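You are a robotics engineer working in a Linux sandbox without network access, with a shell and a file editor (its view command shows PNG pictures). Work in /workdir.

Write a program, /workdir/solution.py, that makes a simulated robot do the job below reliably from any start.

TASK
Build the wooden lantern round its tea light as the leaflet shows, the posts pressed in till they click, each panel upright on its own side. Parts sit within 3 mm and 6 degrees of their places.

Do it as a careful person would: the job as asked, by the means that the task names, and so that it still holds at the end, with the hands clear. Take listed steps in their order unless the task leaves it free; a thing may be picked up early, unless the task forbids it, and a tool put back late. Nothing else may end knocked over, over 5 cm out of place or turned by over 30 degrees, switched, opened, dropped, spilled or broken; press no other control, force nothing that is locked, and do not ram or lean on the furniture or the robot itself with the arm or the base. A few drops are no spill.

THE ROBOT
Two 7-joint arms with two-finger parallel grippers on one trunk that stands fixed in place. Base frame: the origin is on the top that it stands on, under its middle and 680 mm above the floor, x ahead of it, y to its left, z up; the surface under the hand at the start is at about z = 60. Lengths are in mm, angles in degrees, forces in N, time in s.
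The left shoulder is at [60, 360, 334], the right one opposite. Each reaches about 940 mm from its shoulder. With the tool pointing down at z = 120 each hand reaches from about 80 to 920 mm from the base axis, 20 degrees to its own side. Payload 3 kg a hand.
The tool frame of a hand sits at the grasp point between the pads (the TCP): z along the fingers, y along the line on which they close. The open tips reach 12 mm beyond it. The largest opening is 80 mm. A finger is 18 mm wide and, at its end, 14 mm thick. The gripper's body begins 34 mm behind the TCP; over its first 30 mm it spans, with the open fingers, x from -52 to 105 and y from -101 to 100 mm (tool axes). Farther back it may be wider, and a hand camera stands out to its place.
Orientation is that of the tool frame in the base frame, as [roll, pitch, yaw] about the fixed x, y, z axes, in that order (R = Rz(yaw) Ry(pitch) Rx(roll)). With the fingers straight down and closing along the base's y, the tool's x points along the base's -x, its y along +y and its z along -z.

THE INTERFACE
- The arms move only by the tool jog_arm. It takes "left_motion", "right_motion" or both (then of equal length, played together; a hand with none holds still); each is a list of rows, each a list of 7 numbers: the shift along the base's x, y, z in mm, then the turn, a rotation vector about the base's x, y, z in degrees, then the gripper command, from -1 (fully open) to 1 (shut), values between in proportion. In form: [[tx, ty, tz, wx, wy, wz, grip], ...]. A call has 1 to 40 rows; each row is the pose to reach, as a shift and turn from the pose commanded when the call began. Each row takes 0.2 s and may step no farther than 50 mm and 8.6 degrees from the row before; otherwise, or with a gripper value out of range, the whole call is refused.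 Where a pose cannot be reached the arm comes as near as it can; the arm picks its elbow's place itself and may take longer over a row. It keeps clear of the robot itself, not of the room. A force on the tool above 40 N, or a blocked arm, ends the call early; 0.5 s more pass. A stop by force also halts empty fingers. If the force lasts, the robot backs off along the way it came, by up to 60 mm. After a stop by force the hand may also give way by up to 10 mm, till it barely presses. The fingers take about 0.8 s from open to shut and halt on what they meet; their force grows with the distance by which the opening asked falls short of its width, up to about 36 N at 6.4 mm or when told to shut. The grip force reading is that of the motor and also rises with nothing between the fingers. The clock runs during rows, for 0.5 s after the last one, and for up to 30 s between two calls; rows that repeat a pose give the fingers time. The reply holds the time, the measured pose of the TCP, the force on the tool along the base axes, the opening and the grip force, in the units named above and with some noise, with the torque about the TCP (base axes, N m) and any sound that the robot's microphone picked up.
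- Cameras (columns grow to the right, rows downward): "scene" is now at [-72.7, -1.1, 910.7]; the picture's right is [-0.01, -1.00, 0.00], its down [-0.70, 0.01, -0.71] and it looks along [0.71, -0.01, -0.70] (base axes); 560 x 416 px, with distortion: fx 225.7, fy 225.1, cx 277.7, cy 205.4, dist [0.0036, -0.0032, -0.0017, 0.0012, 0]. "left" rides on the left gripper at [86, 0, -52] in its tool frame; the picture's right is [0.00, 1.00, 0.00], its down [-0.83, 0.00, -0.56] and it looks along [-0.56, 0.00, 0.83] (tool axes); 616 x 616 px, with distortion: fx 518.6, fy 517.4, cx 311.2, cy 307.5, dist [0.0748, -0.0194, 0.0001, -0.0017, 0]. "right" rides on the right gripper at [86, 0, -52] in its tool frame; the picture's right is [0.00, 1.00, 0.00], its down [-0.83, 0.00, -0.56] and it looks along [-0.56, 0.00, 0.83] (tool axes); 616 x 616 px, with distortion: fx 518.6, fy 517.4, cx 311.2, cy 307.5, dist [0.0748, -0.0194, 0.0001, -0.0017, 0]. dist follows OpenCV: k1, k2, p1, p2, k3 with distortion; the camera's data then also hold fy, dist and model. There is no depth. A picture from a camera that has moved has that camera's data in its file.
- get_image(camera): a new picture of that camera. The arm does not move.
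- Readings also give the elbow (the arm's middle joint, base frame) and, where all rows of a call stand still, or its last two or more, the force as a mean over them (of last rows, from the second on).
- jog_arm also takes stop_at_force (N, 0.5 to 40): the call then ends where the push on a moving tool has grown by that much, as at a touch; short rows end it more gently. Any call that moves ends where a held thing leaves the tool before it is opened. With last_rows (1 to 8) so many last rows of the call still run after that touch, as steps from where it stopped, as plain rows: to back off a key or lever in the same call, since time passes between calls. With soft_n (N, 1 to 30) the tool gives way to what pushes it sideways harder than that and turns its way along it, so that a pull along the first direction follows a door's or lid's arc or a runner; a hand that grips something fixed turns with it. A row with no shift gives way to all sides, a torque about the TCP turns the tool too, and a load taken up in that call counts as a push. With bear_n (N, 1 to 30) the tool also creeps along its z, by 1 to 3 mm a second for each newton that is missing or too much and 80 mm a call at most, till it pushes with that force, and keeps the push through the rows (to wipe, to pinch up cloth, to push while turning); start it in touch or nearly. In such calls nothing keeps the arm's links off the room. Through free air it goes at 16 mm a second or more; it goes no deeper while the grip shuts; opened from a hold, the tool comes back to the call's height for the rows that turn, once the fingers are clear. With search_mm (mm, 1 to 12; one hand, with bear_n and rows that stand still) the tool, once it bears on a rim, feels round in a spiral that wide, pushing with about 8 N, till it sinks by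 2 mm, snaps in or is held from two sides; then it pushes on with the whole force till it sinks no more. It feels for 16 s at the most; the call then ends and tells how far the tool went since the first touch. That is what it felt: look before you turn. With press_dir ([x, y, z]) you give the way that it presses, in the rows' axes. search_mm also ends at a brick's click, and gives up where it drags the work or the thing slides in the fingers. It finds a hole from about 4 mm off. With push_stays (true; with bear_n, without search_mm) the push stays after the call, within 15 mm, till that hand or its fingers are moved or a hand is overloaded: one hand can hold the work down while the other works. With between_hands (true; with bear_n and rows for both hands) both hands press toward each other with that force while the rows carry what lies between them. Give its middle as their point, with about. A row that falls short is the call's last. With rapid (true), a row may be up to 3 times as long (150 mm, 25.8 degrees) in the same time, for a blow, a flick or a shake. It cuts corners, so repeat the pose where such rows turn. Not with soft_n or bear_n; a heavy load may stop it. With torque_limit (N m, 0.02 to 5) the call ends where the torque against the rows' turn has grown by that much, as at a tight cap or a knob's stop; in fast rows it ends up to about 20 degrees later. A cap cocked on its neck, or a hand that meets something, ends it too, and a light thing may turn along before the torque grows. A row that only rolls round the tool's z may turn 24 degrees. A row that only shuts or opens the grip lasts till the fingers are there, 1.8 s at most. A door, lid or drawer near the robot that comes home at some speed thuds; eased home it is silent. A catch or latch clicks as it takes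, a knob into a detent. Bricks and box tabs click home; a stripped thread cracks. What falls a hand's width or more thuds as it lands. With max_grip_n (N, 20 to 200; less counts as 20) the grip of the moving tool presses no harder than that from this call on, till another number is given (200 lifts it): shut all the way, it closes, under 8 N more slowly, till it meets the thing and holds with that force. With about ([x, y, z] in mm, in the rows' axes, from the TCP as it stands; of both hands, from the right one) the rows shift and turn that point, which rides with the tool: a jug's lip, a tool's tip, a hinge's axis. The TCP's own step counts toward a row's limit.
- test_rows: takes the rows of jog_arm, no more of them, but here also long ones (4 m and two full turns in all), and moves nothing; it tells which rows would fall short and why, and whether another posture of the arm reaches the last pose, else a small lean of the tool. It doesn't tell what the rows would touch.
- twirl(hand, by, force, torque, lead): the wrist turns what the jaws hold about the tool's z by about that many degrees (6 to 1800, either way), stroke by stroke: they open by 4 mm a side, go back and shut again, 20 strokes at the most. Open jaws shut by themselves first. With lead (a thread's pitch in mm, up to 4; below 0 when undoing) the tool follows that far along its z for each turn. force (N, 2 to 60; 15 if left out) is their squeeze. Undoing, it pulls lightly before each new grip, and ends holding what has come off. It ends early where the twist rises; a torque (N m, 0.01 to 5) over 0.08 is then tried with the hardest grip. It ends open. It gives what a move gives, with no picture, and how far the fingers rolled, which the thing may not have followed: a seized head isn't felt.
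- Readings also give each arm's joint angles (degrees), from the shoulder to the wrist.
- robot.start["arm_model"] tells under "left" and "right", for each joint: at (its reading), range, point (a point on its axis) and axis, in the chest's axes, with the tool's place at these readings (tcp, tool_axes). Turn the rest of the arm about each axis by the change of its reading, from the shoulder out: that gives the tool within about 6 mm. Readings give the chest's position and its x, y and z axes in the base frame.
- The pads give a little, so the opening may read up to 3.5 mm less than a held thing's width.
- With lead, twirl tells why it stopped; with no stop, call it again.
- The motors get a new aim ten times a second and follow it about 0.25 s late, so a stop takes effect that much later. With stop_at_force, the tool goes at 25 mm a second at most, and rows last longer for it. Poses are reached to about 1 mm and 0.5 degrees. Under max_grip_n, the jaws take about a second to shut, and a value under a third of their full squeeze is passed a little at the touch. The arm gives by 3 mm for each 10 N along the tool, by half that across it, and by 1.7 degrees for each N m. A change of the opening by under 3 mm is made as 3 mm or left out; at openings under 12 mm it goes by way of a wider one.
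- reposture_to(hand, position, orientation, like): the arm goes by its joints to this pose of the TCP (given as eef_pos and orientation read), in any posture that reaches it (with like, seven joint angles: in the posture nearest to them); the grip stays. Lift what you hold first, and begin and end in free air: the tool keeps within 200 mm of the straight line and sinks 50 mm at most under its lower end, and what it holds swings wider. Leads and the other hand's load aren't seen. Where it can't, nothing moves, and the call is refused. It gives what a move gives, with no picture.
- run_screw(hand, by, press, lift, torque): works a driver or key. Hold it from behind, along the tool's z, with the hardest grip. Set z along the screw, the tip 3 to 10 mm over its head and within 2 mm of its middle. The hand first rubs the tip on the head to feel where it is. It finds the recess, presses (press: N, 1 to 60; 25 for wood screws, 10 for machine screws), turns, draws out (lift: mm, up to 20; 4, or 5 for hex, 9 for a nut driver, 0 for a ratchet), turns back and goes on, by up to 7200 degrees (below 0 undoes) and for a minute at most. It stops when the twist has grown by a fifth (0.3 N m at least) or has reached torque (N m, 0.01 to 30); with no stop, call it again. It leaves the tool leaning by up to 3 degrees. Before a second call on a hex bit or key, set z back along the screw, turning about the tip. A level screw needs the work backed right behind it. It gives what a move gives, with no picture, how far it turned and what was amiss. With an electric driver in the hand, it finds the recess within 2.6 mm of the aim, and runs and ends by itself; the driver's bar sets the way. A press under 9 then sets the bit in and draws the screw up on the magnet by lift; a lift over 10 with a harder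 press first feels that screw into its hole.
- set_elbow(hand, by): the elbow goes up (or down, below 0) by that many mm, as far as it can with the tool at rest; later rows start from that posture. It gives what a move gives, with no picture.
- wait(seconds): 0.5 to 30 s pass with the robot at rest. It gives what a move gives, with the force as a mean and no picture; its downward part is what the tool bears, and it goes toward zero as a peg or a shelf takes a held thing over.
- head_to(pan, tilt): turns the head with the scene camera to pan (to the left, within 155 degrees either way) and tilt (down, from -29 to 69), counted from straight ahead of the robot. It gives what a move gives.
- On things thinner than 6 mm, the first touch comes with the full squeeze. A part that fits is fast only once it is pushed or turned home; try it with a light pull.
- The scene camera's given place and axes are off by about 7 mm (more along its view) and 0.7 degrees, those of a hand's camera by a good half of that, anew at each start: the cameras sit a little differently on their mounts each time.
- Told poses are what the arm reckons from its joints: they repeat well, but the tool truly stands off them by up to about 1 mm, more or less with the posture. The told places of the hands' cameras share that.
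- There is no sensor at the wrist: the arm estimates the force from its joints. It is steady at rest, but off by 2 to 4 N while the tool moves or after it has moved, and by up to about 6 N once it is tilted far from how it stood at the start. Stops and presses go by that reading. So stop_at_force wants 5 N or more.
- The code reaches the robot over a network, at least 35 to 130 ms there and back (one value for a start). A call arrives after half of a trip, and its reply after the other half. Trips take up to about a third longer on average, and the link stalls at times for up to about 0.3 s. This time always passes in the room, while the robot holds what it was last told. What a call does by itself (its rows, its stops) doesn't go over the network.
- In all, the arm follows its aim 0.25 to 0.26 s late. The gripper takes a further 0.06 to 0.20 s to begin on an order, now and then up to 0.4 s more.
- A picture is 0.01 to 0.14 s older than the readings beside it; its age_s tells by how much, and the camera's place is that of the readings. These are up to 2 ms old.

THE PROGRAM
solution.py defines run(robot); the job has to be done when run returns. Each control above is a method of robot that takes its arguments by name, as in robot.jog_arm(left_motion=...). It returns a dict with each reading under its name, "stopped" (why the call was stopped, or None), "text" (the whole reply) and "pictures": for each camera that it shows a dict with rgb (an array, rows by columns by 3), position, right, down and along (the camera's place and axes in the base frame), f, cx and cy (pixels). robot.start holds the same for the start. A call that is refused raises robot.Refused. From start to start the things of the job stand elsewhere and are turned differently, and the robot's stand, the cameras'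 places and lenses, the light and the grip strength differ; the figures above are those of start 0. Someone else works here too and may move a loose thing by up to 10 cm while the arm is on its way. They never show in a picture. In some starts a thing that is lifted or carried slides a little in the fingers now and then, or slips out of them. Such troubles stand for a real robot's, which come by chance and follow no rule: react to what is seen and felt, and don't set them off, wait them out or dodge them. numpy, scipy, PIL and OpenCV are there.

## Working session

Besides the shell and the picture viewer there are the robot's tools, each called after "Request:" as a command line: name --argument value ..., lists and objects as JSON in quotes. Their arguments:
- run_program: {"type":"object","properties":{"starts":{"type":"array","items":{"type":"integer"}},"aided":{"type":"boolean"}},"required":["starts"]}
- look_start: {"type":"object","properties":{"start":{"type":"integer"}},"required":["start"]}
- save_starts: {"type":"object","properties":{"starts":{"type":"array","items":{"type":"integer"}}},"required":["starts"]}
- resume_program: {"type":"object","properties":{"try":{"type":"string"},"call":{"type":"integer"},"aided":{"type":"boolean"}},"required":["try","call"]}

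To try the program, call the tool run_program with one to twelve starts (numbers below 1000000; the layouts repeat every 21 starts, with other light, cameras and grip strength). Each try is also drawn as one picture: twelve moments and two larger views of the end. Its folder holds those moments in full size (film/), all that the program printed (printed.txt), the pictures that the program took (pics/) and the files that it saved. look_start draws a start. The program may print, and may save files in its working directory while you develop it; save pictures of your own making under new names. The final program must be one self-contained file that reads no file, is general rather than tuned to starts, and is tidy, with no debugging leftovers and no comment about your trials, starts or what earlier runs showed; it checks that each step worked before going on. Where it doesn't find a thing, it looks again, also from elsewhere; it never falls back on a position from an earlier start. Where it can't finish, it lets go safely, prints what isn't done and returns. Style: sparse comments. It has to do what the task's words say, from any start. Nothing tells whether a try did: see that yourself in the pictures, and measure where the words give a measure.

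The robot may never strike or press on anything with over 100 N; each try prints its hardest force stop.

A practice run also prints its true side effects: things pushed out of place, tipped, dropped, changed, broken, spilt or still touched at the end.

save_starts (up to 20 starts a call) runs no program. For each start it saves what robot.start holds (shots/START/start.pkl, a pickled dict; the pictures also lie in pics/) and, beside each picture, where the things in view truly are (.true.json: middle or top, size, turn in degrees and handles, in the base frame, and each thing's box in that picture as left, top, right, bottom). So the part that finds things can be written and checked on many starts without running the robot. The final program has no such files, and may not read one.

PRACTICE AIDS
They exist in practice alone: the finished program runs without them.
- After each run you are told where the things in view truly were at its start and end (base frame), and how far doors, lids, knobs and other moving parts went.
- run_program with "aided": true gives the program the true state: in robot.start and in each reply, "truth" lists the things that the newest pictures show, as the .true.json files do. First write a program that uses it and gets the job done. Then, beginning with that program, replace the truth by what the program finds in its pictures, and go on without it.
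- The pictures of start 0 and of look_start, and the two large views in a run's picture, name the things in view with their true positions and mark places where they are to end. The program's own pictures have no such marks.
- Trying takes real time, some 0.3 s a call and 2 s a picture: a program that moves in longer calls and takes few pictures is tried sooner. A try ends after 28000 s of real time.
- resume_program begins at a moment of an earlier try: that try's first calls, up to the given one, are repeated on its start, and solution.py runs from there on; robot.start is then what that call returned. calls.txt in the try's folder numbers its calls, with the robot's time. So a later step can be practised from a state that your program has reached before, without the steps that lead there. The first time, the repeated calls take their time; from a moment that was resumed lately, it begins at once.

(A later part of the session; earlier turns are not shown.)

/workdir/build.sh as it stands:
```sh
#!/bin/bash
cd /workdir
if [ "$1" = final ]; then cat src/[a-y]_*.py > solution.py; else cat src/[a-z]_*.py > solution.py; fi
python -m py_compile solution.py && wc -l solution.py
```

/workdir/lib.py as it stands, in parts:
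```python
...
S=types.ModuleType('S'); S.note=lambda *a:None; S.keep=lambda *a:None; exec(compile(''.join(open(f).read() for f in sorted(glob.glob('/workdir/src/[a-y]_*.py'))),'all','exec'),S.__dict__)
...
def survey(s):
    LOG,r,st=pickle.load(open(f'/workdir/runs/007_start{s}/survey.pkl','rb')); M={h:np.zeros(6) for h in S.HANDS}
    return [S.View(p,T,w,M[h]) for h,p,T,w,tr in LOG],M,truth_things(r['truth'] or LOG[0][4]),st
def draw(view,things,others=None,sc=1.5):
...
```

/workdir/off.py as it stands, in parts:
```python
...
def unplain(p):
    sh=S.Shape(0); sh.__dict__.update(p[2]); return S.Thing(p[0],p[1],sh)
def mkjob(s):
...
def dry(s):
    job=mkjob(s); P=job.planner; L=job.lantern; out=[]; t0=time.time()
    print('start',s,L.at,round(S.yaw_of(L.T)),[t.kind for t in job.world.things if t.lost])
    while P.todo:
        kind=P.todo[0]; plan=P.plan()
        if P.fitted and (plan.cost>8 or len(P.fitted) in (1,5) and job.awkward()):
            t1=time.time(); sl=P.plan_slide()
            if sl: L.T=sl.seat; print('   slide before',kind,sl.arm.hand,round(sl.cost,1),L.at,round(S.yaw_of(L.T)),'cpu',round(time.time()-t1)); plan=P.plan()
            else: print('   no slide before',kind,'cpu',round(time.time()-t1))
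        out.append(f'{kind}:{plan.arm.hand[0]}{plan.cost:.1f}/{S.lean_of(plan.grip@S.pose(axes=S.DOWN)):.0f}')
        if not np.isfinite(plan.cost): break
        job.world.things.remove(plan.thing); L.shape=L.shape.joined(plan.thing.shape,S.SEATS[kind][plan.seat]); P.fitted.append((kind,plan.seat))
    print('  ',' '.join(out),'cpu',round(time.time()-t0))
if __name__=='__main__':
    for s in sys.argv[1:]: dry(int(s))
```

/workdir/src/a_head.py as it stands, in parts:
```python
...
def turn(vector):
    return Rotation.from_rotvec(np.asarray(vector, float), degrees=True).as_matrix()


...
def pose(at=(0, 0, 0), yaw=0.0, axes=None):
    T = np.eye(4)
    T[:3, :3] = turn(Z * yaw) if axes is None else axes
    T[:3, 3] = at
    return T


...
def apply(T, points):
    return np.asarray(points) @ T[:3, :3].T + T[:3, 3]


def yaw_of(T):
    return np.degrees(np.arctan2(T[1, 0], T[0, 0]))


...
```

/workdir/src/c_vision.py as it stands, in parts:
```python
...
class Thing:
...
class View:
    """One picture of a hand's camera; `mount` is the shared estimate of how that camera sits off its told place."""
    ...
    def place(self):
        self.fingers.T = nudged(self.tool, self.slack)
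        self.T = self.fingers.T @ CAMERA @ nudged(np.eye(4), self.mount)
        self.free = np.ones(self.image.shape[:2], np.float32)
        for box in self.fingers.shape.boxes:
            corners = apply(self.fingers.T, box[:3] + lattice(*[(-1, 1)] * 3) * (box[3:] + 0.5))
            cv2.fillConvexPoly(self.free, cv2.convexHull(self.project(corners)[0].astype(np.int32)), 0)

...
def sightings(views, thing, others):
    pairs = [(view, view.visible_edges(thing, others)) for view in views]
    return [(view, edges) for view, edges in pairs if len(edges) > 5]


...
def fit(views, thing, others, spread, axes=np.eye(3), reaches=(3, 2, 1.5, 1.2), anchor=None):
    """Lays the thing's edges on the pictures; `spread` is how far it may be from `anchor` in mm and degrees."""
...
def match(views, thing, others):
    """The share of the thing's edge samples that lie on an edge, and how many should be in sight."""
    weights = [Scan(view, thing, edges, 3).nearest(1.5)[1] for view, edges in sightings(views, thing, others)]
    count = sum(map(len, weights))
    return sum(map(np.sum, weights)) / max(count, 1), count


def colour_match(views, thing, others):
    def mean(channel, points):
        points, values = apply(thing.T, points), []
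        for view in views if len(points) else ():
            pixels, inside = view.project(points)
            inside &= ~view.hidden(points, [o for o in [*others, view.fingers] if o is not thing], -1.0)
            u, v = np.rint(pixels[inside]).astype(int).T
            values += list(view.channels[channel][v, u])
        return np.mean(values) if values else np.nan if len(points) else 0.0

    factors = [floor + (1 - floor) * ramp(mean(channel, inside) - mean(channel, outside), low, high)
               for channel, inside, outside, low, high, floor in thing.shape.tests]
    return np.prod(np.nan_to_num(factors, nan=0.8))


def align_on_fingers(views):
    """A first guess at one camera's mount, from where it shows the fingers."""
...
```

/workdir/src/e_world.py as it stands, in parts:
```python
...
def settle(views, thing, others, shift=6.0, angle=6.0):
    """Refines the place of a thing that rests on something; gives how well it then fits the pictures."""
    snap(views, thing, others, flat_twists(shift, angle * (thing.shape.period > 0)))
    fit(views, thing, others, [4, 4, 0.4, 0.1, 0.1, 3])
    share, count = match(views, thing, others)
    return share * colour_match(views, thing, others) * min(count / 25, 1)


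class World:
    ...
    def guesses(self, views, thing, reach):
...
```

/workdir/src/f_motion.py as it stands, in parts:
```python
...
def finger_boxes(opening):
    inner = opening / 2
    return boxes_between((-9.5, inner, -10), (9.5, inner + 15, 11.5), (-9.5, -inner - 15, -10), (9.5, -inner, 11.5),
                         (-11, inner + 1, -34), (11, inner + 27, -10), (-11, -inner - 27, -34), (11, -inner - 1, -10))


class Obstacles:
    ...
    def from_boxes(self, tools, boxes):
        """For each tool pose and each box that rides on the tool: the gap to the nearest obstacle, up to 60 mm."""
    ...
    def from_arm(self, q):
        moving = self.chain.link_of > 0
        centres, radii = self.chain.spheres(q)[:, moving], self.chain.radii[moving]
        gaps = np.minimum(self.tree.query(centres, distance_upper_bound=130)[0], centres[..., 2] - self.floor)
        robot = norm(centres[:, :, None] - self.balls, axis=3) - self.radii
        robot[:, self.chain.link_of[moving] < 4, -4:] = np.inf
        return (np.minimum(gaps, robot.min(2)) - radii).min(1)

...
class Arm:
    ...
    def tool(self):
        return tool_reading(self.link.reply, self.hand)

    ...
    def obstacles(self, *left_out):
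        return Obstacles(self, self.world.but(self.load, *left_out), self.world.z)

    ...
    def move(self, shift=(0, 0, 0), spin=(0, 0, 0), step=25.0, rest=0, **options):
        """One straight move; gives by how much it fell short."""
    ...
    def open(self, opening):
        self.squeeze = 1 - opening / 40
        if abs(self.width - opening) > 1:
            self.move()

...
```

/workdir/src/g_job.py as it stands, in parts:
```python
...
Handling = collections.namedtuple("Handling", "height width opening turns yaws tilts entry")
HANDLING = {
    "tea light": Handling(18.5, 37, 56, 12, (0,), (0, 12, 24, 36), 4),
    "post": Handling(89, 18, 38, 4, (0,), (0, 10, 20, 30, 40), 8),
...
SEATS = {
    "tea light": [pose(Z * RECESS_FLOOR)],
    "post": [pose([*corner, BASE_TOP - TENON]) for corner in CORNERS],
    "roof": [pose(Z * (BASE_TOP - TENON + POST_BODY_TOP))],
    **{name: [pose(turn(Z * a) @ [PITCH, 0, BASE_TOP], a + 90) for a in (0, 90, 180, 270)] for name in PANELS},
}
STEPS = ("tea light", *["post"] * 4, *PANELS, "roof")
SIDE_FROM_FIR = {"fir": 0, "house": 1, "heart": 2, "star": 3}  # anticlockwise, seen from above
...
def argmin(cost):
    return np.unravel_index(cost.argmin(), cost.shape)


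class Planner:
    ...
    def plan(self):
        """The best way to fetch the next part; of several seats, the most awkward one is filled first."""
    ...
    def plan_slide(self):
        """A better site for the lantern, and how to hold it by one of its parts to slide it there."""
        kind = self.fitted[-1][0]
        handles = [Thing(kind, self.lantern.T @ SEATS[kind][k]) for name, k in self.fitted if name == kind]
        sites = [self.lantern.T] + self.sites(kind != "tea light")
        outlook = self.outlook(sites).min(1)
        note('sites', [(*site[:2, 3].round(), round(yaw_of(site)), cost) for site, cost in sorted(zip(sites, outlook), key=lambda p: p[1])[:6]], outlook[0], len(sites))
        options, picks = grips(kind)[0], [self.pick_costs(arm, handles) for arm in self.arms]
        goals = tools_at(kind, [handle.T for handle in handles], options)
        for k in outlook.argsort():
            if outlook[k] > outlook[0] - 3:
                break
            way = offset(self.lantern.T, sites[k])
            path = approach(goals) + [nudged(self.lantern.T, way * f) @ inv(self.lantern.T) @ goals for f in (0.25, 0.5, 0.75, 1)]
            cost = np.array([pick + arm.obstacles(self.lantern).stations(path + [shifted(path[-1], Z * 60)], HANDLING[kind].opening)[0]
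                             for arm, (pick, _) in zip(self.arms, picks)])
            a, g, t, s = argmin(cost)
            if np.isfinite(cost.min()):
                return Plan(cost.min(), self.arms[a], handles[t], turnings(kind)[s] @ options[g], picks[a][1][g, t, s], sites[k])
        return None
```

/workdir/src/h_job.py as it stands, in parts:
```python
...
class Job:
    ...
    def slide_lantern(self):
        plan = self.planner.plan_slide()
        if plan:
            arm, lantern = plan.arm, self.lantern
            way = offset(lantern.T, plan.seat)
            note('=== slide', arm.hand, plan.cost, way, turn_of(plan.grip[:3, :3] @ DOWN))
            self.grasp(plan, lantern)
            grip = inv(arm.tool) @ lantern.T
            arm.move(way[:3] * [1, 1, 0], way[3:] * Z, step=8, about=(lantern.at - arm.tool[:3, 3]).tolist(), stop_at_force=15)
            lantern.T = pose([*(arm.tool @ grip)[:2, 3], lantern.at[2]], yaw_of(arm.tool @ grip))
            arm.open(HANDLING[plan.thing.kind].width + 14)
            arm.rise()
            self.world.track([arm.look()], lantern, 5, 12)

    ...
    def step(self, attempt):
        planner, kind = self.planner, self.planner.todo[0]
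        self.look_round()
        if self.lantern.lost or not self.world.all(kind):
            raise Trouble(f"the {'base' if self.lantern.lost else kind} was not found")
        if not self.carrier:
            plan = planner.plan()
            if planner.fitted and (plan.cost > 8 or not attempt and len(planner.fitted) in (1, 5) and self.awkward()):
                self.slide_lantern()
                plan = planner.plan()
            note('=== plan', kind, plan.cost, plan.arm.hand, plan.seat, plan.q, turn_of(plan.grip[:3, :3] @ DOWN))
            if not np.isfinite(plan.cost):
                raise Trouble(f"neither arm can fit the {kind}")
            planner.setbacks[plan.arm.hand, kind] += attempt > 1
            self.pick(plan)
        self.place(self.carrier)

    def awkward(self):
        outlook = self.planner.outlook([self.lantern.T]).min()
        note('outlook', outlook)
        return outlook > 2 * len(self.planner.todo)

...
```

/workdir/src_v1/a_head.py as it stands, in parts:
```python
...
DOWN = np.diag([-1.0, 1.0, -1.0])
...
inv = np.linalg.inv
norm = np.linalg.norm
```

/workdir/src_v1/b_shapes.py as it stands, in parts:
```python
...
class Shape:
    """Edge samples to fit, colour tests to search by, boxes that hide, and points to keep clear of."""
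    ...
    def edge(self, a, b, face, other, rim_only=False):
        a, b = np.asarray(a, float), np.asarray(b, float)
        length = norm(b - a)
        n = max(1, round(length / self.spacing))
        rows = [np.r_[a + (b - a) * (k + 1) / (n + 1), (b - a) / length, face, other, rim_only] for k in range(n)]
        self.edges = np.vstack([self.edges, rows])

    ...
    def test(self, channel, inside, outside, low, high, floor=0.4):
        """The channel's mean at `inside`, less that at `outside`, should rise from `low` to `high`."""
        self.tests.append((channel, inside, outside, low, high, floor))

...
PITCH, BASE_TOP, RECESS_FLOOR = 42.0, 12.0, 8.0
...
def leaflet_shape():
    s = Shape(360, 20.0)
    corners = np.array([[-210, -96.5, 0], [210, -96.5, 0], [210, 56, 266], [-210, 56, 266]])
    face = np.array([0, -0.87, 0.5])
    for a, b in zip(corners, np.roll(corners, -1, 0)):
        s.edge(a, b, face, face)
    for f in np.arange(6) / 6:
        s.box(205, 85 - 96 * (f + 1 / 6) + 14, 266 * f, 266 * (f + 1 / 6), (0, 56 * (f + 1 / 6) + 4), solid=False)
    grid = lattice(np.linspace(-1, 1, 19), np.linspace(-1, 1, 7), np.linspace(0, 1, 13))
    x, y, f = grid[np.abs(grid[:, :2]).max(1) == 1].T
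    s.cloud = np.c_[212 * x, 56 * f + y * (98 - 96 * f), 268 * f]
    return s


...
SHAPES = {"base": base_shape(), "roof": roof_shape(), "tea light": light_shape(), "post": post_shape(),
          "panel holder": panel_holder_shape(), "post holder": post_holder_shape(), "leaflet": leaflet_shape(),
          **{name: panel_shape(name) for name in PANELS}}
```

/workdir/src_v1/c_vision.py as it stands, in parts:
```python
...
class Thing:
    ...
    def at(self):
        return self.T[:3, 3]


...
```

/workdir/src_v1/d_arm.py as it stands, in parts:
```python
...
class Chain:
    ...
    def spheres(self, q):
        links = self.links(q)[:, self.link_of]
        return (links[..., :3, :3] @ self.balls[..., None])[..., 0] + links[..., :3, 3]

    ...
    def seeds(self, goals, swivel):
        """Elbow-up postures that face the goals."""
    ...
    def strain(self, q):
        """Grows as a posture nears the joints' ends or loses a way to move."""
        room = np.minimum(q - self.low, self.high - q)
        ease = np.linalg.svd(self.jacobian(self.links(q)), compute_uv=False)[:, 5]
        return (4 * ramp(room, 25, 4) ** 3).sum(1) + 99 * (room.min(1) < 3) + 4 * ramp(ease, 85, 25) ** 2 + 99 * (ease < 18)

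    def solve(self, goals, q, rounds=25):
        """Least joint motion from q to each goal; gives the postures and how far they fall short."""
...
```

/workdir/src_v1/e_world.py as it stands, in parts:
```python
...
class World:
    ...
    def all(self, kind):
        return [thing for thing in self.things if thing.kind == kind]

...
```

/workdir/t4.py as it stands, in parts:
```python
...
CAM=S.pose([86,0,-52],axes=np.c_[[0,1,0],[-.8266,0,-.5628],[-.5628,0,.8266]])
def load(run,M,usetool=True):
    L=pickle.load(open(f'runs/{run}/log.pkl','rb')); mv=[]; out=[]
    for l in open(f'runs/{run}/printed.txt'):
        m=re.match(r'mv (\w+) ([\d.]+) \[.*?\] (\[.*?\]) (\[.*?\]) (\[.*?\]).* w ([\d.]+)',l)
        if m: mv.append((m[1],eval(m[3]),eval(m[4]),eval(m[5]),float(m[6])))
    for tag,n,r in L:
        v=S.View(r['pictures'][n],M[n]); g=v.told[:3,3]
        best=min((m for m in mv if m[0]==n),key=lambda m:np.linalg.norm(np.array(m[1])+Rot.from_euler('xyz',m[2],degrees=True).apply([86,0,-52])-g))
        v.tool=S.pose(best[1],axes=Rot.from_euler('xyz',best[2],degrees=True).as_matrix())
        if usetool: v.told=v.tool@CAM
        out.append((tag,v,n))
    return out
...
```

```bash
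cd /workdir && cat > t1.py <<'EOF'
from off import *
for s in (0,15,20):
    job=mkjob(s); L=job.lantern; tl=job.world.all('tea light')[0]
    for arm in job.arms:
        ob=arm.obstacles(tl); ch=arm.chain
        way=(L.at-ch.shoulder)[:2]; head=np.degrees(np.arctan2(way[1],way[0]))
        for tilt in (24,30,36,42,48):
            R=S.turn(S.Z*head)@S.DOWN@S.turn(S.Y*-tilt)
            R2=S.turn(S.Z*(head+180))@S.DOWN@S.turn(S.Y*tilt)
            out=[]
            for Rk in (R,R2):
                G=np.array([S.pose(L.at+S.Z*(26.5+h),axes=Rk) for h in (0,122)])
                q,short=ch.solve(G,ch.seeds(G,0),40)
                out.append(f"z{Rk[:,2].round(1)} short{short.round(0)} strain{ch.strain(q).round(1)} q4 {q[:,3].round()} arm{ob.from_arm(q).round()} box{ob.from_boxes(G,np.vstack([S.HAND_BODY,S.finger_boxes(51)]))[0].round()}")
            if np.linalg.norm(way)<900: print(s,arm.hand[0],round(np.linalg.norm(way)),tilt,out[0])
EOF
python t1.py
```

```text
0 l 870 24 z[ 0.4 -0.1 -0.9] short[0. 0.] strain[2.8 2.1] q4 [44. 49.] arm[-33.  34.] box[33. 14.  3.  1. 20. 20.]
0 l 870 30 z[ 0.5 -0.2 -0.9] short[0. 0.] strain[0.9 0.6] q4 [54. 60.] arm[-14.  59.] box[28.  3.  3.  1. 19. 19.]
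0 l 870 36 z[ 0.6 -0.2 -0.8] short[0. 0.] strain[0.2 0.1] q4 [60. 66.] arm[-7. 71.] box[24. -8.  2.  1. 17. 17.]
0 l 870 42 z[ 0.6 -0.2 -0.7] short[0. 0.] strain[0.3 0.1] q4 [63. 71.] arm[ -7. 184.] box[ 19. -19.   1.   2.  16.  16.]
0 l 870 48 z[ 0.7 -0.3 -0.7] short[0. 0.] strain[0.8 0.6] q4 [65. 74.] arm[-12.  69.] box[ 14. -30.   1.   3.  14.  14.]
15 l 889 24 z[ 0.4 -0.2 -0.9] short[17.  6.] strain[  8.1 103.1] q4 [12. 25.] arm[-50. -15.] box[33. 14.  4.  2. 20. 20.]
15 l 889 30 z[ 0.4 -0.2 -0.9] short[0. 0.] strain[103.2   2.6] q4 [31. 45.] arm[-48.  30.] box[28.  3.  3.  1. 19. 19.]
15 l 889 36 z[ 0.5 -0.3 -0.8] short[0. 0.] strain[1.9 0.8] q4 [46. 56.] arm[-44.  46.] box[24. -8.  2.  1. 17. 17.]
15 l 889 42 z[ 0.6 -0.3 -0.7] short[0. 0.] strain[0.8 0.2] q4 [52. 62.] arm[-42.  50.] box[ 19. -19.   1.   2.  16.  16.]
15 l 889 48 z[ 0.7 -0.3 -0.7] short[0. 0.] strain[0.7 0.4] q4 [54. 65.] arm[-47.  48.] box[ 14. -30.   1.   3.  14.  14.]
15 r 864 24 z[ 0.4  0.2 -0.9] short[0. 0.] strain[1.8 1.5] q4 [49. 53.] arm[-13.  60.] box[11. 14.  3.  1. 20. 20.]
15 r 864 30 z[ 0.5  0.2 -0.9] short[0. 0.] strain[0.5 0.4] q4 [58. 63.] arm[ -2. 184.] box[10.  3.  2.  1. 19. 19.]
15 r 864 36 z[ 0.5  0.2 -0.8] short[0. 0.] strain[0.1 0. ] q4 [63. 69.] arm[ -1. 184.] box[10. -8.  1.  1. 17. 17.]
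15 r 864 42 z[ 0.6  0.3 -0.7] short[0. 0.] strain[0.3 0.2] q4 [66. 74.] arm[-13. 184.] box[ 10. -19.   1.   1.  16.  16.]
15 r 864 48 z[ 0.7  0.3 -0.7] short[0. 0.] strain[0.8 0.6] q4 [68. 76.] arm[-33. 168.] box[  8. -30.   1.   2.  14.  14.]
20 l 886 24 z[ 0.4 -0.2 -0.9] short[15.  2.] strain[  9.2 103.2] q4 [ 9. 23.] arm[-43. -36.] box[33. 14.  1.  2. 20. 20.]
20 l 886 30 z[ 0.4 -0.2 -0.9] short[0. 0.] strain[3.7 2. ] q4 [39. 49.] arm[-38.  25.] box[28.  3.  1.  2. 19. 19.]
20 l 886 36 z[ 0.5 -0.3 -0.8] short[0. 0.] strain[1.3 0.6] q4 [50. 58.] arm[-32.  45.] box[24. -8.  1.  1. 17. 17.]
20 l 886 42 z[ 0.6 -0.3 -0.7] short[0. 0.] strain[0.5 0.1] q4 [54. 64.] arm[-29.  53.] box[ 19. -19.   1.   1.  16.  16.]
20 l 886 48 z[ 0.7 -0.3 -0.7] short[0. 0.] strain[0.7 0.4] q4 [56. 67.] arm[-32.  53.] box[ 14. -30.   2.   1.  14.  14.]
20 r 853 24 z[ 0.4  0.2 -0.9] short[0. 0.] strain[0.8 0.8] q4 [57. 60.] arm[ 11. 184.] box[27. 14.  2.  2. 20. 20.]
20 r 853 30 z[ 0.5  0.2 -0.9] short[0. 0.] strain[0.2 0.2] q4 [64. 68.] arm[  2. 184.] box[15.  3.  1.  1. 19. 19.]
20 r 853 36 z[ 0.5  0.2 -0.8] short[0. 0.] strain[0.1 0. ] q4 [68. 74.] arm[-11. 184.] box[ 6. -8.  1.  1. 17. 17.]
20 r 853 42 z[ 0.6  0.3 -0.7] short[0. 0.] strain[0.4 0.3] q4 [71. 78.] arm[-17. 184.] box[  1. -19.   1.   2.  16.  16.]
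20 r 853 48 z[ 0.7  0.3 -0.7] short[0. 0.] strain[0.8 0.7] q4 [72. 80.] arm[-30.  69.] box[  0. -30.   1.   1.  14.  14.]
```

```bash
cd /workdir && cat > t1.py <<'EOF'
from off import *
for s in (0,15,20):
    job=mkjob(s); L=job.lantern; tl=job.world.all('tea light')[0]
    lf=job.world.all('leaflet')[0]; print(s,'leaflet',lf.at,S.yaw_of(lf.T),S.apply(lf.T,[[210,56,266],[-210,56,266]]).round().tolist())
    for arm in job.arms:
        ob=arm.obstacles(tl); ch=arm.chain
        way=(L.at-ch.shoulder)[:2]; head=np.degrees(np.arctan2(way[1],way[0]))
        if np.linalg.norm(way)>875: continue
        for tilt in (24,36):
          for sw in (0,-25,25,-50,50):
            R=S.turn(S.Z*(head+180))@S.DOWN@S.turn(S.Y*tilt)
            G=np.array([S.pose(L.at+S.Z*26.5,axes=R)])
            q,short=ch.solve(G,ch.seeds(G,sw),40)
            c=ch.spheres(q)[0]; d,i=ob.tree.query(c); k=(d-ch.radii)[4:].argmin()+4
            print('  ',arm.hand[0],tilt,sw,q[0].round(),short.round(),ch.strain(q).round(1),'gap',(d-ch.radii)[k].round(),'ball',k,c[k].round(),ch.radii[k],'pt',ob.cloud[i[k]].round(),ob.from_boxes(G,S.HAND_BODY)[0].round())
EOF
python t1.py
```

```text
0 leaflet [450.73  39.76  59.81] 92.44677454046948 [[387.0, 247.0, 326.0], [405.0, -172.0, 326.0]]
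   l 24 0 [  20.   74.   -0.   44.   -0.   39. -180.] [0.] [2.9] gap -34.0 ball 11 [366. 247. 343.] 58 pt [385. 249. 328.] [33. 25.]
   l 24 -25 [  28.   75.  -18.   43.   22.   40. -187.] [0.] [2.9] gap -29.0 ball 11 [359. 228. 339.] 58 pt [386. 226. 328.] [33. 25.]
   l 24 25 [  12.   75.   18.   43.  -23.   40. -172.] [0.] [2.9] gap -35.0 ball 11 [373. 266. 339.] 58 pt [385. 249. 328.] [33. 25.]
   l 24 -50 [  34.   78.  -33.   41.   41.   43. -192.] [0.] [3.4] gap -41.0 ball 13 [405. 182. 341.] 60 pt [392. 179. 328.] [33. 25.]
   l 24 50 [   7.   78.   33.   41.  -41.   43. -168.] [0.] [3.1] gap -28.0 ball 11 [376. 278. 329.] 58 pt [385. 249. 328.] [33. 25.]
   l 36 0 [  20.   68.   -0.   60.   -0.   16. -180.] [0.] [0.2] gap -7.0 ball 11 [364. 248. 374.] 58 pt [385. 249. 328.] [24. 12.]
   l 36 -25 [  29.   70.  -14.   59.   26.   18. -194.] [0.] [1.] gap -11.0 ball 13 [409. 191. 372.] 60 pt [392. 179. 328.] [24. 12.]
   l 36 25 [  11.   70.   14.   59.  -26.   18. -166.] [0.] [0.5] gap -7.0 ball 11 [374. 278. 369.] 58 pt [385. 249. 328.] [24. 12.]
   l 36 -50 [  37.   73.  -26.   57.   46.   22. -203.] [0.] [3.7] gap -25.0 ball 13 [396. 165. 361.] 60 pt [393. 155. 328.] [24. 12.]
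   l 36 50 [   4.   73.   27.   56.  -47.   22. -157.] [0.] [0.8] gap -4.0 ball 10 [370. 255. 380.] 58 pt [385. 249. 328.] [24. 12.]
15 leaflet [458.9    6.43  60.1 ] 88.89614776962368 [[408.0, 217.0, 326.0], [400.0, -203.0, 326.0]]
   r 24 0 [  22.   71.   -0.   49.    0.   36. -180.] [0.] [1.8] gap -12.0 ball 13 [ 419. -213.  372.] 60 pt [ 402. -205.  328.] [11. 25.]
   r 24 -25 [  31.   72.  -17.   49.   23.   38. -189.] [0.] [1.9] gap -21.0 ball 13 [ 405. -183.  367.] 60 pt [ 402. -181.  328.] [11. 25.]
   r 24 25 [  14.   72.   17.   49.  -23.   38. -171.] [0.] [1.8] gap 1.0 ball 13 [ 430. -243.  367.] 60 pt [ 402. -205.  328.] [11. 25.]
   r 24 -50 [  38.   76.  -32.   47.   42.   41. -194.] [0.] [2.4] gap -32.0 ball 13 [ 394. -162.  355.] 60 pt [ 399. -157.  328.] [11. 25.]
   r 24 50 [   7.   76.   32.   47.  -41.   41. -166.] [0.] [1.9] gap 5.0 ball 12 [ 363. -234.  372.] 58 pt [ 398. -204.  328.] [11. 25.]
   r 36 0 [  22.   67.    0.   63.    0.   14. -180.] [0.] [0.1] gap -1.0 ball 13 [ 417. -213.  385.] 60 pt [ 402. -205.  328.] [10. 12.]
   r 36 -25 [  32.   68.  -13.   62.   27.   16. -195.] [0.] [1.] gap -8.0 ball 13 [ 401. -178.  380.] 60 pt [ 402. -181.  328.] [10. 12.]
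   r 36 25 [  13.   68.   13.   62.  -27.   16. -165.] [0.] [0.4] gap -2.0 ball 23 [649. -64. 193.] 50 pt [634. -86. 153.] [10. 12.]
   r 36 -50 [  39.   71.  -26.   60.   47.   20. -205.] [0.] [4.4] gap -17.0 ball 13 [ 387. -151.  369.] 60 pt [ 399. -157.  328.] [10. 12.]
   r 36 50 [   5.   71.   26.   60.  -47.   21. -155.] [0.] [0.7] gap -10.0 ball 23 [651. -83. 189.] 50 pt [634. -86. 153.] [10. 12.]
20 leaflet [447.29  29.4   59.83] 92.29558045320204 [[383.0, 238.0, 325.0], [400.0, -182.0, 326.0]]
   r 24 0 [  22.   67.   -0.   57.   -0.   32. -180.] [0.] [0.8] gap 12.0 ball 13 [ 418. -215.  391.] 60 pt [ 402. -184.  328.] [27. 25.]
   r 24 -25 [  32.   68.  -17.   56.   24.   34. -190.] [0.] [1.] gap -3.0 ball 13 [ 402. -180.  385.] 60 pt [ 402. -184.  328.] [27. 25.]
   r 24 25 [  12.   68.   17.   56.  -24.   34. -170.] [0.] [0.9] gap 26.0 ball 20 [ 744. -179.  246.] 50 pt [ 730. -178.  171.] [27. 25.]
   r 24 -50 [  39.   72.  -32.   54.   42.   38. -197.] [0.] [1.8] gap -15.0 ball 13 [ 390. -155.  372.] 60 pt [ 397. -161.  328.] [27. 25.]
   r 24 50 [   5.   72.   32.   54.  -42.   38. -163.] [0.] [0.9] gap 32.0 ball 24 [ 711. -124.  241.] 54 pt [ 724. -172.  171.] [27. 25.]
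   r 36 0 [  22.   64.   -0.   68.   -0.   12. -180.] [0.] [0.1] gap -11.0 ball 20 [ 700. -182.  202.] 50 pt [ 724. -178.  171.] [ 6. 12.]
   r 36 -25 [  31.   65.  -12.   67.   27.   14. -196.] [0.] [1.2] gap 1.0 ball 20 [ 676. -161.  192.] 50 pt [ 719. -165.  163.] [ 6. 12.]
   r 36 25 [  13.   65.   12.   67.  -27.   14. -163.] [0.] [0.4] gap -1.0 ball 20 [ 727. -195.  217.] 50 pt [ 730. -178.  171.] [ 6. 12.]
   r 36 -50 [  39.   68.  -24.   65.   48.   18. -207.] [0.] [103.6] gap -4.0 ball 13 [ 385. -151.  382.] 60 pt [ 397. -161.  328.] [ 6. 12.]
   r 36 50 [   5.   68.   24.   64.  -49.   18. -153.] [0.] [0.6] gap -0.0 ball 24 [ 694. -147.  208.] 54 pt [ 724. -172.  171.] [ 6. 12.]
```

View /workdir/start0/pics/000_scene.png

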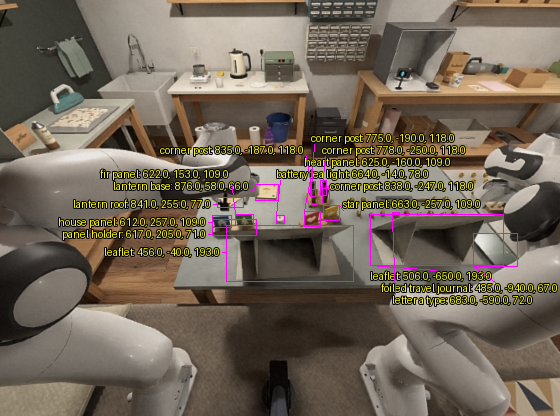

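```bash
cd /workdir && cat > t2.py <<'EOF'
from off import *
ims=[]
for s in (0,2,15,17,20,1,3,4,5,6,8,9):
    tr=[]
    for f in glob.glob(f'shots/{s}/**/*.true.json',recursive=True):
        d=json.load(open(f)); d=d if isinstance(d,list) else d.get('things',d)
        tr+=[(t['centre'][:2],t['yaw']) for t in d if t['name']=='leaflet' and abs(t['centre'][1])<400]
    views,M,things,st=survey(s)
    for h in S.HANDS: S.align_on_fingers([v for v in views if v.mount is M[h]])
    w=S.World(); w.z=[t for t in things if t.kind=='base'][0].at[2]
    t=S.Thing('leaflet',S.pose()); out=[]
    for T in w.guesses(views,t,None):
        c=S.Thing('leaflet',T); sc=S.settle(views,c,[]); out.append((round(sc,2),*c.at[:2].round().tolist(),round(S.yaw_of(c.T))))
    print(s,len(views),tr[:1],sorted(out)[::-1][:4])
    if s==0:
        t.T=S.pose([*tr[0][0],w.z],tr[0][1])
        ims=[draw(v,[t],sc=0.7) for v in views]
cv2.imwrite('v/leaf.png',np.vstack([np.hstack(ims[k:k+3]) for k in (0,3)])[...,::-1])
EOF
python t2.py
```

```text
0 6 [([456.0, -40.0], 93.0)] [(np.float64(0.61), 451.0, 40.0, 92), (np.float64(0.59), 453.0, -39.0, 93), (np.float64(0.4), 454.0, -78.0, 92), (np.float64(0.39), 455.0, -116.0, 92)]
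2 6 [([436.0, 10.0], 90.0)] [(np.float64(0.75), 437.0, 10.0, 90), (np.float64(0.48), 436.0, 121.0, 90), (np.float64(0.38), 436.0, 73.0, 89), (np.float64(0.37), 436.0, -68.0, 92)]
15 6 [([461.0, 8.0], 89.0)] [(np.float64(0.83), 459.0, 6.0, 89), (np.float64(0.61), 458.0, -29.0, 89), (np.float64(0.56), 461.0, 119.0, 89), (np.float64(0.54), 457.0, -68.0, 89)]
17 6 [([469.0, 12.0], 93.0)] [(np.float64(0.66), 467.0, 13.0, 92), (np.float64(0.43), 470.0, -63.0, 92), (np.float64(0.4), 471.0, -97.0, 92), (np.float64(0.37), 468.0, -27.0, 92)]
20 6 [([448.0, 30.0], 93.0)] [(np.float64(0.52), 447.0, 29.0, 92), (np.float64(0.43), 452.0, -79.0, 92), (np.float64(0.37), 445.0, 71.0, 92), (np.float64(0.36), 442.0, 146.0, 92)]
1 6 [([614.0, -60.0], -90.0)] [(np.float64(0.55), 613.0, -61.0, -89), (np.float64(0.44), 612.0, 49.0, -90), (np.float64(0.43), 613.0, -97.0, -90), (np.float64(0.43), 612.0, -15.0, -90)]
3 6 [([609.0, -70.0], -90.0)] [(np.float64(0.53), 609.0, -69.0, -89), (np.float64(0.38), 609.0, -115.0, -90), (np.float64(0.32), 609.0, -25.0, -90), (np.float64(0.32), 608.0, 40.0, -90)]
4 6 [([594.0, -69.0], -85.0)] [(np.float64(0.63), 595.0, -70.0, -85), (np.float64(0.5), 591.0, -25.0, -85), (np.float64(0.49), 588.0, 8.0, -85), (np.float64(0.48), 603.0, -178.0, -85)]
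5 6 [([604.0, -79.0], -88.0)] [(np.float64(0.61), 602.0, -79.0, -88), (np.float64(0.45), 596.0, 131.0, -89), (np.float64(0.39), 599.0, -2.0, -88), (np.float64(0.36), 600.0, -23.0, -88)]
6 6 [([592.0, -143.0], -88.0)] [(np.float64(0.66), 590.0, -146.0, -87), (np.float64(0.55), 595.0, -252.0, -87), (np.float64(0.45), 588.0, -100.0, -87), (np.float64(0.44), 586.0, -67.0, -87)]
8 6 [([591.0, -29.0], -94.0)] [(np.float64(0.55), 591.0, -32.0, -94), (np.float64(0.54), 582.0, -144.0, -94), (np.float64(0.5), 584.0, -116.0, -94), (np.float64(0.49), 587.0, -84.0, -94)]
9 6 [([606.0, -181.0], -89.0)] [(np.float64(0.77), 607.0, -184.0, -89), (np.float64(0.48), 605.0, -105.0, -89), (np.float64(0.46), 605.0, -72.0, -89), (np.float64(0.45), 606.0, -124.0, -89)]
```

View /workdir/v/leaf.png

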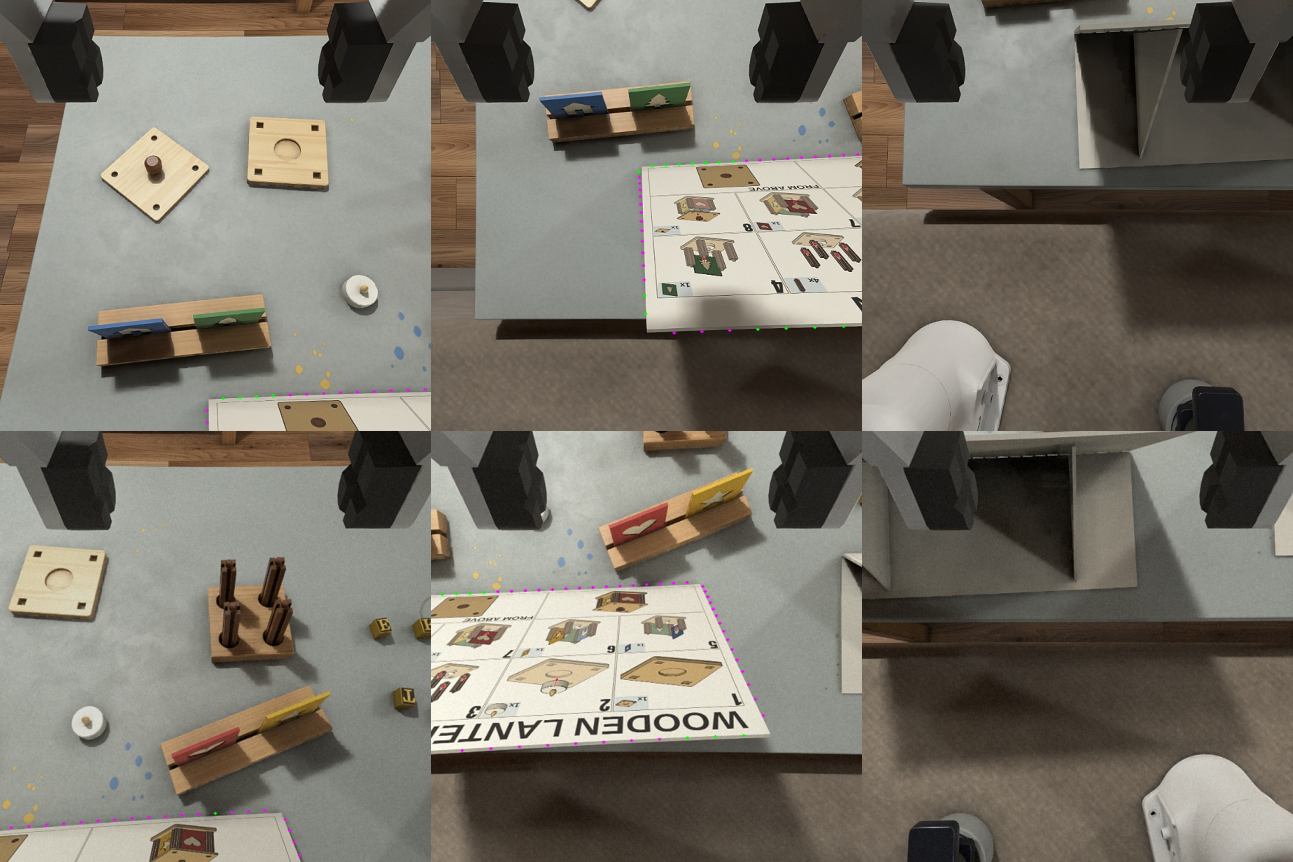

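```bash
cd /workdir && python - <<'EOF'
s=open('src/b_shapes.py').read()
s=s.replace('''        s.edge(a, b, face, face)
    for f in np.arange(6) / 6:''','''        s.edge(a, b, face, face)
    for side in corners[[0, 3]], corners[[1, 2]]:
        line = np.linspace(*side, 8)[1:-1]
        s.test("bright", line * [0.97, 1, 1], line * [1.06, 1, 1], 0.0, 0.2, 0.7)
    for f in np.arange(6) / 6:''')
open('src/b_shapes.py','w').write(s)
s=open('src/g_job.py').read()
s=s.replace('''    "tea light": Handling(18.5, 37, 56, 12, (0,), (0, 12, 24, 36), 4),''','''    "base": Handling(16.5, 0, 0, 4, (0,), (0, 10, 20, 30), 0),
    "tea light": Handling(18.5, 37, 56, 12, (0,), (0, 10, 20, 28, 36), 4),''')
s=s.replace('''        kind = self.fitted[-1][0]
        handles = [Thing(kind, self.lantern.T @ SEATS[kind][k]) for name, k in self.fitted if name == kind]
        sites = [self.lantern.T] + self.sites(kind != "tea light")
''','''        kind = self.fitted[-1][0] if self.fitted else "base"
        spots = [SEATS[kind][k] for name, k in self.fitted if name == kind] or PRESS_SPOTS
        handles = [Thing(kind, self.lantern.T @ spot) for spot in spots]
        sites = [self.lantern.T] + self.sites(len(self.fitted) > 1)
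''')
s=s.replace('''STEPS = (''','''PRESS_SPOTS = [pose(yaw=a) @ pose([40, 0, BASE_TOP]) for a in range(0, 360, 45)]
STEPS = (''')
s=s.replace("how to hold it by one of its parts to slide it there","how to hold it by a part, or press on the bare base, to slide it there")
open('src/g_job.py','w').write(s)
s=open('src/h_job.py').read()
s=s.replace("if planner.fitted and (plan.cost > 8 or not attempt and len(planner.fitted) in (1, 5) and self.awkward()):","if plan.cost > 8 or not attempt and len(planner.fitted) in (1, 5) and self.awkward():")
s=s.replace('''            arm.move(way[:3] * [1, 1, 0], way[3:] * Z, step=8, about=(lantern.at - arm.tool[:3, 3]).tolist(), stop_at_force=15)
''','''            if self.planner.fitted:
                arm.move(way[:3], way[3:], step=8, about=(lantern.at - arm.tool[:3, 3]).tolist(), stop_at_force=15)
            else:
                arm.move(-Z * 7, step=2)
                arm.move(way[:3], step=5, bear_n=8, press_dir=[0, 0, -1])
                arm.move(Z * 10)
''')
open('src/h_job.py','w').write(s)
s=open('off.py').read()
s=s.replace("if P.fitted and (plan.cost>8 or len(P.fitted) in (1,5) and job.awkward()):","if plan.cost>8 or len(P.fitted) in (1,5) and job.awkward():")
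open('off.py','w').write(s)
EOF
sed -i 's/(round(sc,2),/(round(float(sc),2),/' t2.py; python t2.py | cut -c1-130;  (python off.py 0 15 > o1.txt 2>&1 &  python off.py 17 20 > o2.txt 2>&1; wait); cat o1.txt o2.txt
```

```text
0 6 [([456.0, -40.0], 93.0)] [(0.35, 453.0, -41.0, 92), (0.32, 459.0, -150.0, 93), (0.32, 447.0, 124.0, 92), (0.29, 455.0, -180.0,
2 6 [([436.0, 10.0], 90.0)] [(0.75, 437.0, 10.0, 90), (0.33, 436.0, 219.0, 90), (0.31, 436.0, 122.0, 89), (0.25, 438.0, -130.0, 92
15 6 [([461.0, 8.0], 89.0)] [(0.5, 459.0, 6.0, 89), (0.32, 461.0, 118.0, 89), (0.32, 455.0, -160.0, 89), (0.28, 419.0, -144.0, -90
17 6 [([469.0, 12.0], 93.0)] [(0.41, 467.0, 13.0, 92), (0.28, 472.0, -130.0, 92), (0.25, 463.0, 128.0, 92), (0.15, 416.0, 125.0, -
20 6 [([448.0, 30.0], 93.0)] [(0.52, 447.0, 29.0, 92), (0.24, 444.0, 115.0, 92), (0.21, 442.0, 146.0, 92), (0.19, 454.0, -147.0, 9
1 6 [([614.0, -60.0], -90.0)] [(0.55, 613.0, -61.0, -89), (0.3, 686.0, -72.0, 90), (0.3, 613.0, -196.0, -90), (0.2, 613.0, 124.0, 
3 6 [([609.0, -70.0], -90.0)] [(0.47, 609.0, -69.0, -89), (0.24, 608.0, -179.0, -89), (0.21, 607.0, 140.0, -91), (0.19, 609.0, -11
4 6 [([594.0, -69.0], -85.0)] [(0.55, 595.0, -70.0, -85), (0.28, 603.0, -177.0, -85), (0.22, 575.0, 145.0, -84), (0.2, 578.0, 108.
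5 6 [([604.0, -79.0], -88.0)] [(0.45, 601.0, -78.0, -88), (0.29, 605.0, -191.0, -88), (0.25, 604.0, -219.0, -89), (0.19, 603.0, -1
6 6 [([592.0, -143.0], -88.0)] [(0.56, 590.0, -146.0, -87), (0.31, 595.0, -252.0, -87), (0.25, 591.0, -188.0, -87), (0.23, 543.0, 
8 6 [([591.0, -29.0], -94.0)] [(0.55, 591.0, -32.0, -94), (0.27, 580.0, -164.0, -94), (0.23, 583.0, -132.0, -94), (0.2, 656.0, 206
9 6 [([606.0, -181.0], -89.0)] [(0.77, 607.0, -184.0, -89), (0.38, 608.0, -227.0, -89), (0.24, 606.0, -136.0, -89), (0.22, 575.0, 
start 0 [876.  58.  60.] 86 []
   slide before post left 8.6 [726.  73.  60.] 86 cpu 10
   tea light:l7.2/28 post:r5.1/30 post:r2.8/10 post:r2.4/10 post:r1.8/10 fir:l1.6/0 house:l0.2/0 star:r1.5/0 heart:r1.0/0 roof:l1.7/12 cpu 17
start 15 [859. -31.  60.] 79 []
   slide before tea light right 6.3 [814. -61.  60.] 79 cpu 9
   slide before post right 6.0 [739. -31.  60.] 79 cpu 8
   tea light:r5.6/10 post:r3.3/20 post:r1.6/10 post:r1.9/10 post:r2.1/10 fir:r2.9/9 house:l1.5/0 star:r0.3/0 heart:r0.6/0 roof:l1.8/12 cpu 24
start 17 [856.  55.  60.] 142 []
   slide before tea light left 3.2 [736.  10.  60.] 142 cpu 14
   tea light:l1.2/0 post:l3.2/20 post:r2.1/10 post:r1.2/0 post:r0.7/0 fir:l1.4/0 house:l0.2/0 star:r2.4/9 heart:r0.4/0 roof:l1.7/12 cpu 21
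start 20 [851. -40.  60.] 44 []
   slide before tea light right 9.4 [656.  35.  60.] 44 cpu 14
   tea light:l1.8/10 post:r1.1/0 post:r0.7/0 post:r0.3/0 post:r0.6/0 fir:l0.2/0 house:l0.1/0 star:r0.4/0 heart:r0.2/0 roof:l1.6/0 cpu 21
```

```bash
cd /workdir && python - <<'EOF'
s=open('src/c_vision.py').read()
s=s.replace('''def colour_match(views, thing, others):
    def mean''','''def colour_match(views, thing, others):
    views = [view for view, _ in sightings(views, thing, others)]

    def mean''')
open('src/c_vision.py','w').write(s)
EOF
cat >> off.py <<'EOF'
def load(f):
    d=pickle.load(open(f,'rb')); views=[]; mounts={}
    for im,focal,mid,lens,tool,mount,slack,op in d['views']:
        m=mounts.setdefault(tuple(mount),mount)
        v=S.View(dict(rgb=im,f=focal[0],fy=focal[1],cx=mid[0],cy=mid[1],dist=lens),tool,op,m); v.slack=slack; v.place(); views.append(v)
    return views,[unplain(p) for p in d['things']],[unplain(p) for p in d['others']]
EOF
python - <<'EOF'
s=open('/workdir/off.py').read()
a=s.index("if __name__"); b=s.index("def load(")
open('/workdir/off.py','w').write(s[:a]+s[b:]+s[a:b])
EOF
cat > t3.py <<'EOF'
from off import *
TR={1:(614,-60,-90),3:(609,-70,-90),4:(594,-69,-85),5:(604,-79,-88),6:(592,-143,-88),8:(591,-29,-94)}
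for s in (1,3,4,5,6,8):
    views,things,_=load(f'runs/009_start{s}/k001_survey.pkl')
    lf=[t for t in things if t.kind=='leaflet'][0]; T=S.pose([*TR[s][:2],0],TR[s][2]); out=[]
    E=S.SHAPES['leaflet'].edges
    for name,sel in dict(bottom=E[:,2]<1,top=E[:,2]>265,xp=E[:,0]>209.9,xm=E[:,0]<-209.9).items():
        sh=S.Shape(360); sh.edges=E[sel]; t=S.Thing('e',T.copy(),sh)
        S.fit(views,t,things[1:],[5,5,5,.01,.01,.01],reaches=(8,6,4,3,2,1.5))
        out.append(f"{name}{(S.inv(T)@t.T)[:3,3].round(1)}{S.match(views,t,things[1:])[0]:.2f}")
    print(s,*out)
EOF
python t3.py
```

```text
1 bottom[0.  0.2 3.7]0.99 top[ 0.  -0.5 -0.2]0.99 xp[ 1.5  1.2 -0.7]0.93 xm[ 0.1 -2.8  1.6]0.95
3 bottom[0.  0.6 3.5]0.90 top[-0.   0.9 -2.5]0.72 xp[ 0.4  0.7 -0.4]0.85 xm[-1.2 -1.7  1. ]0.98
4 bottom[-0.   0.9  3.1]0.68 top[-0.   1.6 -3. ]0.70 xp[ 3.2  3.6 -2. ]0.81 xm[-0.6 -2.8  1.6]0.95
5 bottom[ 0.  -0.3  3.8]0.71 top[-0.   0.4 -2. ]0.66 xp[ 1.2  0.3 -0.2]0.75 xm[-1.2 -2.8  1.6]0.94
6 bottom[ 0.  -0.   5.1]0.62 top[-0.   2.6 -5. ]0.66 xp[ 1.2  1.7 -1. ]0.80 xm[-1.2 -2.7  1.5]0.89
8 bottom[ 0.  -0.6  4.4]0.92 top[ 0.   1.3 -5. ]0.82 xp[ 1.   0.6 -0.4]0.99 xm[ 0.2 -0.5  0.3]0.96
```

```bash
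cd /workdir && sed -i 's/corners = np.array(\[\[-210, -96.5, 0\], \[210, -96.5, 0\], \[210, 56, 266\], \[-210, 56, 266\]\])/corners = np.array([[-211, -96.5, 4], [211, -96.5, 4], [211, 57, 264], [-211, 57, 264]])/' src/b_shapes.py && python t2.py | cut -c1-100 && ./build.sh && cat > st.py <<'EOF'
import sys,glob,re,os
for d in sorted(glob.glob(f'/workdir/runs/{sys.argv[1]}_start*'),key=lambda d:int(d.split('start')[-1])):
    if not os.path.exists(d+'/log.txt'): print(d,'no log'); continue
    L=open(d+'/log.txt').read().split('\n'); out=[]; call=0
    for l in L:
        m=re.match(r'  #(\d+)',l)
        if m: call=m.group(1)
        if l.startswith('=== plan'): w=l[9:].replace('tea light','tea').split(); out.append(f'{w[0][:2]}{w[2][0].upper()}{float(w[1]):.0f}')
        elif l.startswith('=== slide'): out.append('SLIDE')
        elif l.startswith('searched'): out.append('srch')
        elif l.startswith('top press'): out.append('TOP')
        elif l.startswith('!!!'): out.append(f'[#{call}{l[11:80]}]')
        elif 'REFUSED' in l: out.append(f'REF#{call}')
        elif 'Error' in l: out.append(l[:100])
        elif l.startswith('cpu'): out.append(l.split('.')[0])
    p=open(d+'/printed.txt').read().strip().split('\n')
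    print(d.split('/')[-1],' '.join(out),'|',p[-1][:80])
EOF
```

```text
0 6 [([456.0, -40.0], 93.0)] [(0.48, 452.0, -42.0, 92), (0.29, 459.0, -149.0, 93), (0.21, 419.0, -44
2 6 [([436.0, 10.0], 90.0)] [(0.69, 435.0, 9.0, 90), (0.32, 435.0, 220.0, 90), (0.25, 439.0, -166.0,
15 6 [([461.0, 8.0], 89.0)] [(0.75, 459.0, 6.0, 89), (0.28, 456.0, -140.0, 89), (0.27, 457.0, -69.0,
17 6 [([469.0, 12.0], 93.0)] [(0.47, 465.0, 13.0, 93), (0.27, 472.0, -133.0, 92), (0.22, 463.0, 126.
20 6 [([448.0, 30.0], 93.0)] [(0.51, 448.0, 28.0, 93), (0.31, 443.0, 141.0, 93), (0.18, 451.0, -112.
1 6 [([614.0, -60.0], -90.0)] [(0.7, 613.0, -57.0, -90), (0.37, 676.0, -67.0, -90), (0.27, 613.0, -1
3 6 [([609.0, -70.0], -90.0)] [(0.41, 608.0, -66.0, -90), (0.3, 609.0, -184.0, -90), (0.28, 664.0, -
4 6 [([594.0, -69.0], -85.0)] [(0.39, 649.0, -76.0, -86), (0.32, 595.0, -73.0, -85), (0.28, 604.0, -
5 6 [([604.0, -79.0], -88.0)] [(0.44, 601.0, -79.0, -88), (0.39, 605.0, -195.0, -88), (0.34, 606.0, 
6 6 [([592.0, -143.0], -88.0)] [(0.62, 589.0, -147.0, -87), (0.36, 594.0, -253.0, -87), (0.29, 639.0
8 6 [([591.0, -29.0], -94.0)] [(0.45, 593.0, -33.0, -93), (0.32, 582.0, -144.0, -94), (0.15, 645.0, 
9 6 [([606.0, -181.0], -89.0)] [(0.77, 607.0, -186.0, -89), (0.25, 606.0, -136.0, -89), (0.21, 605.0
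1604 solution.py
```

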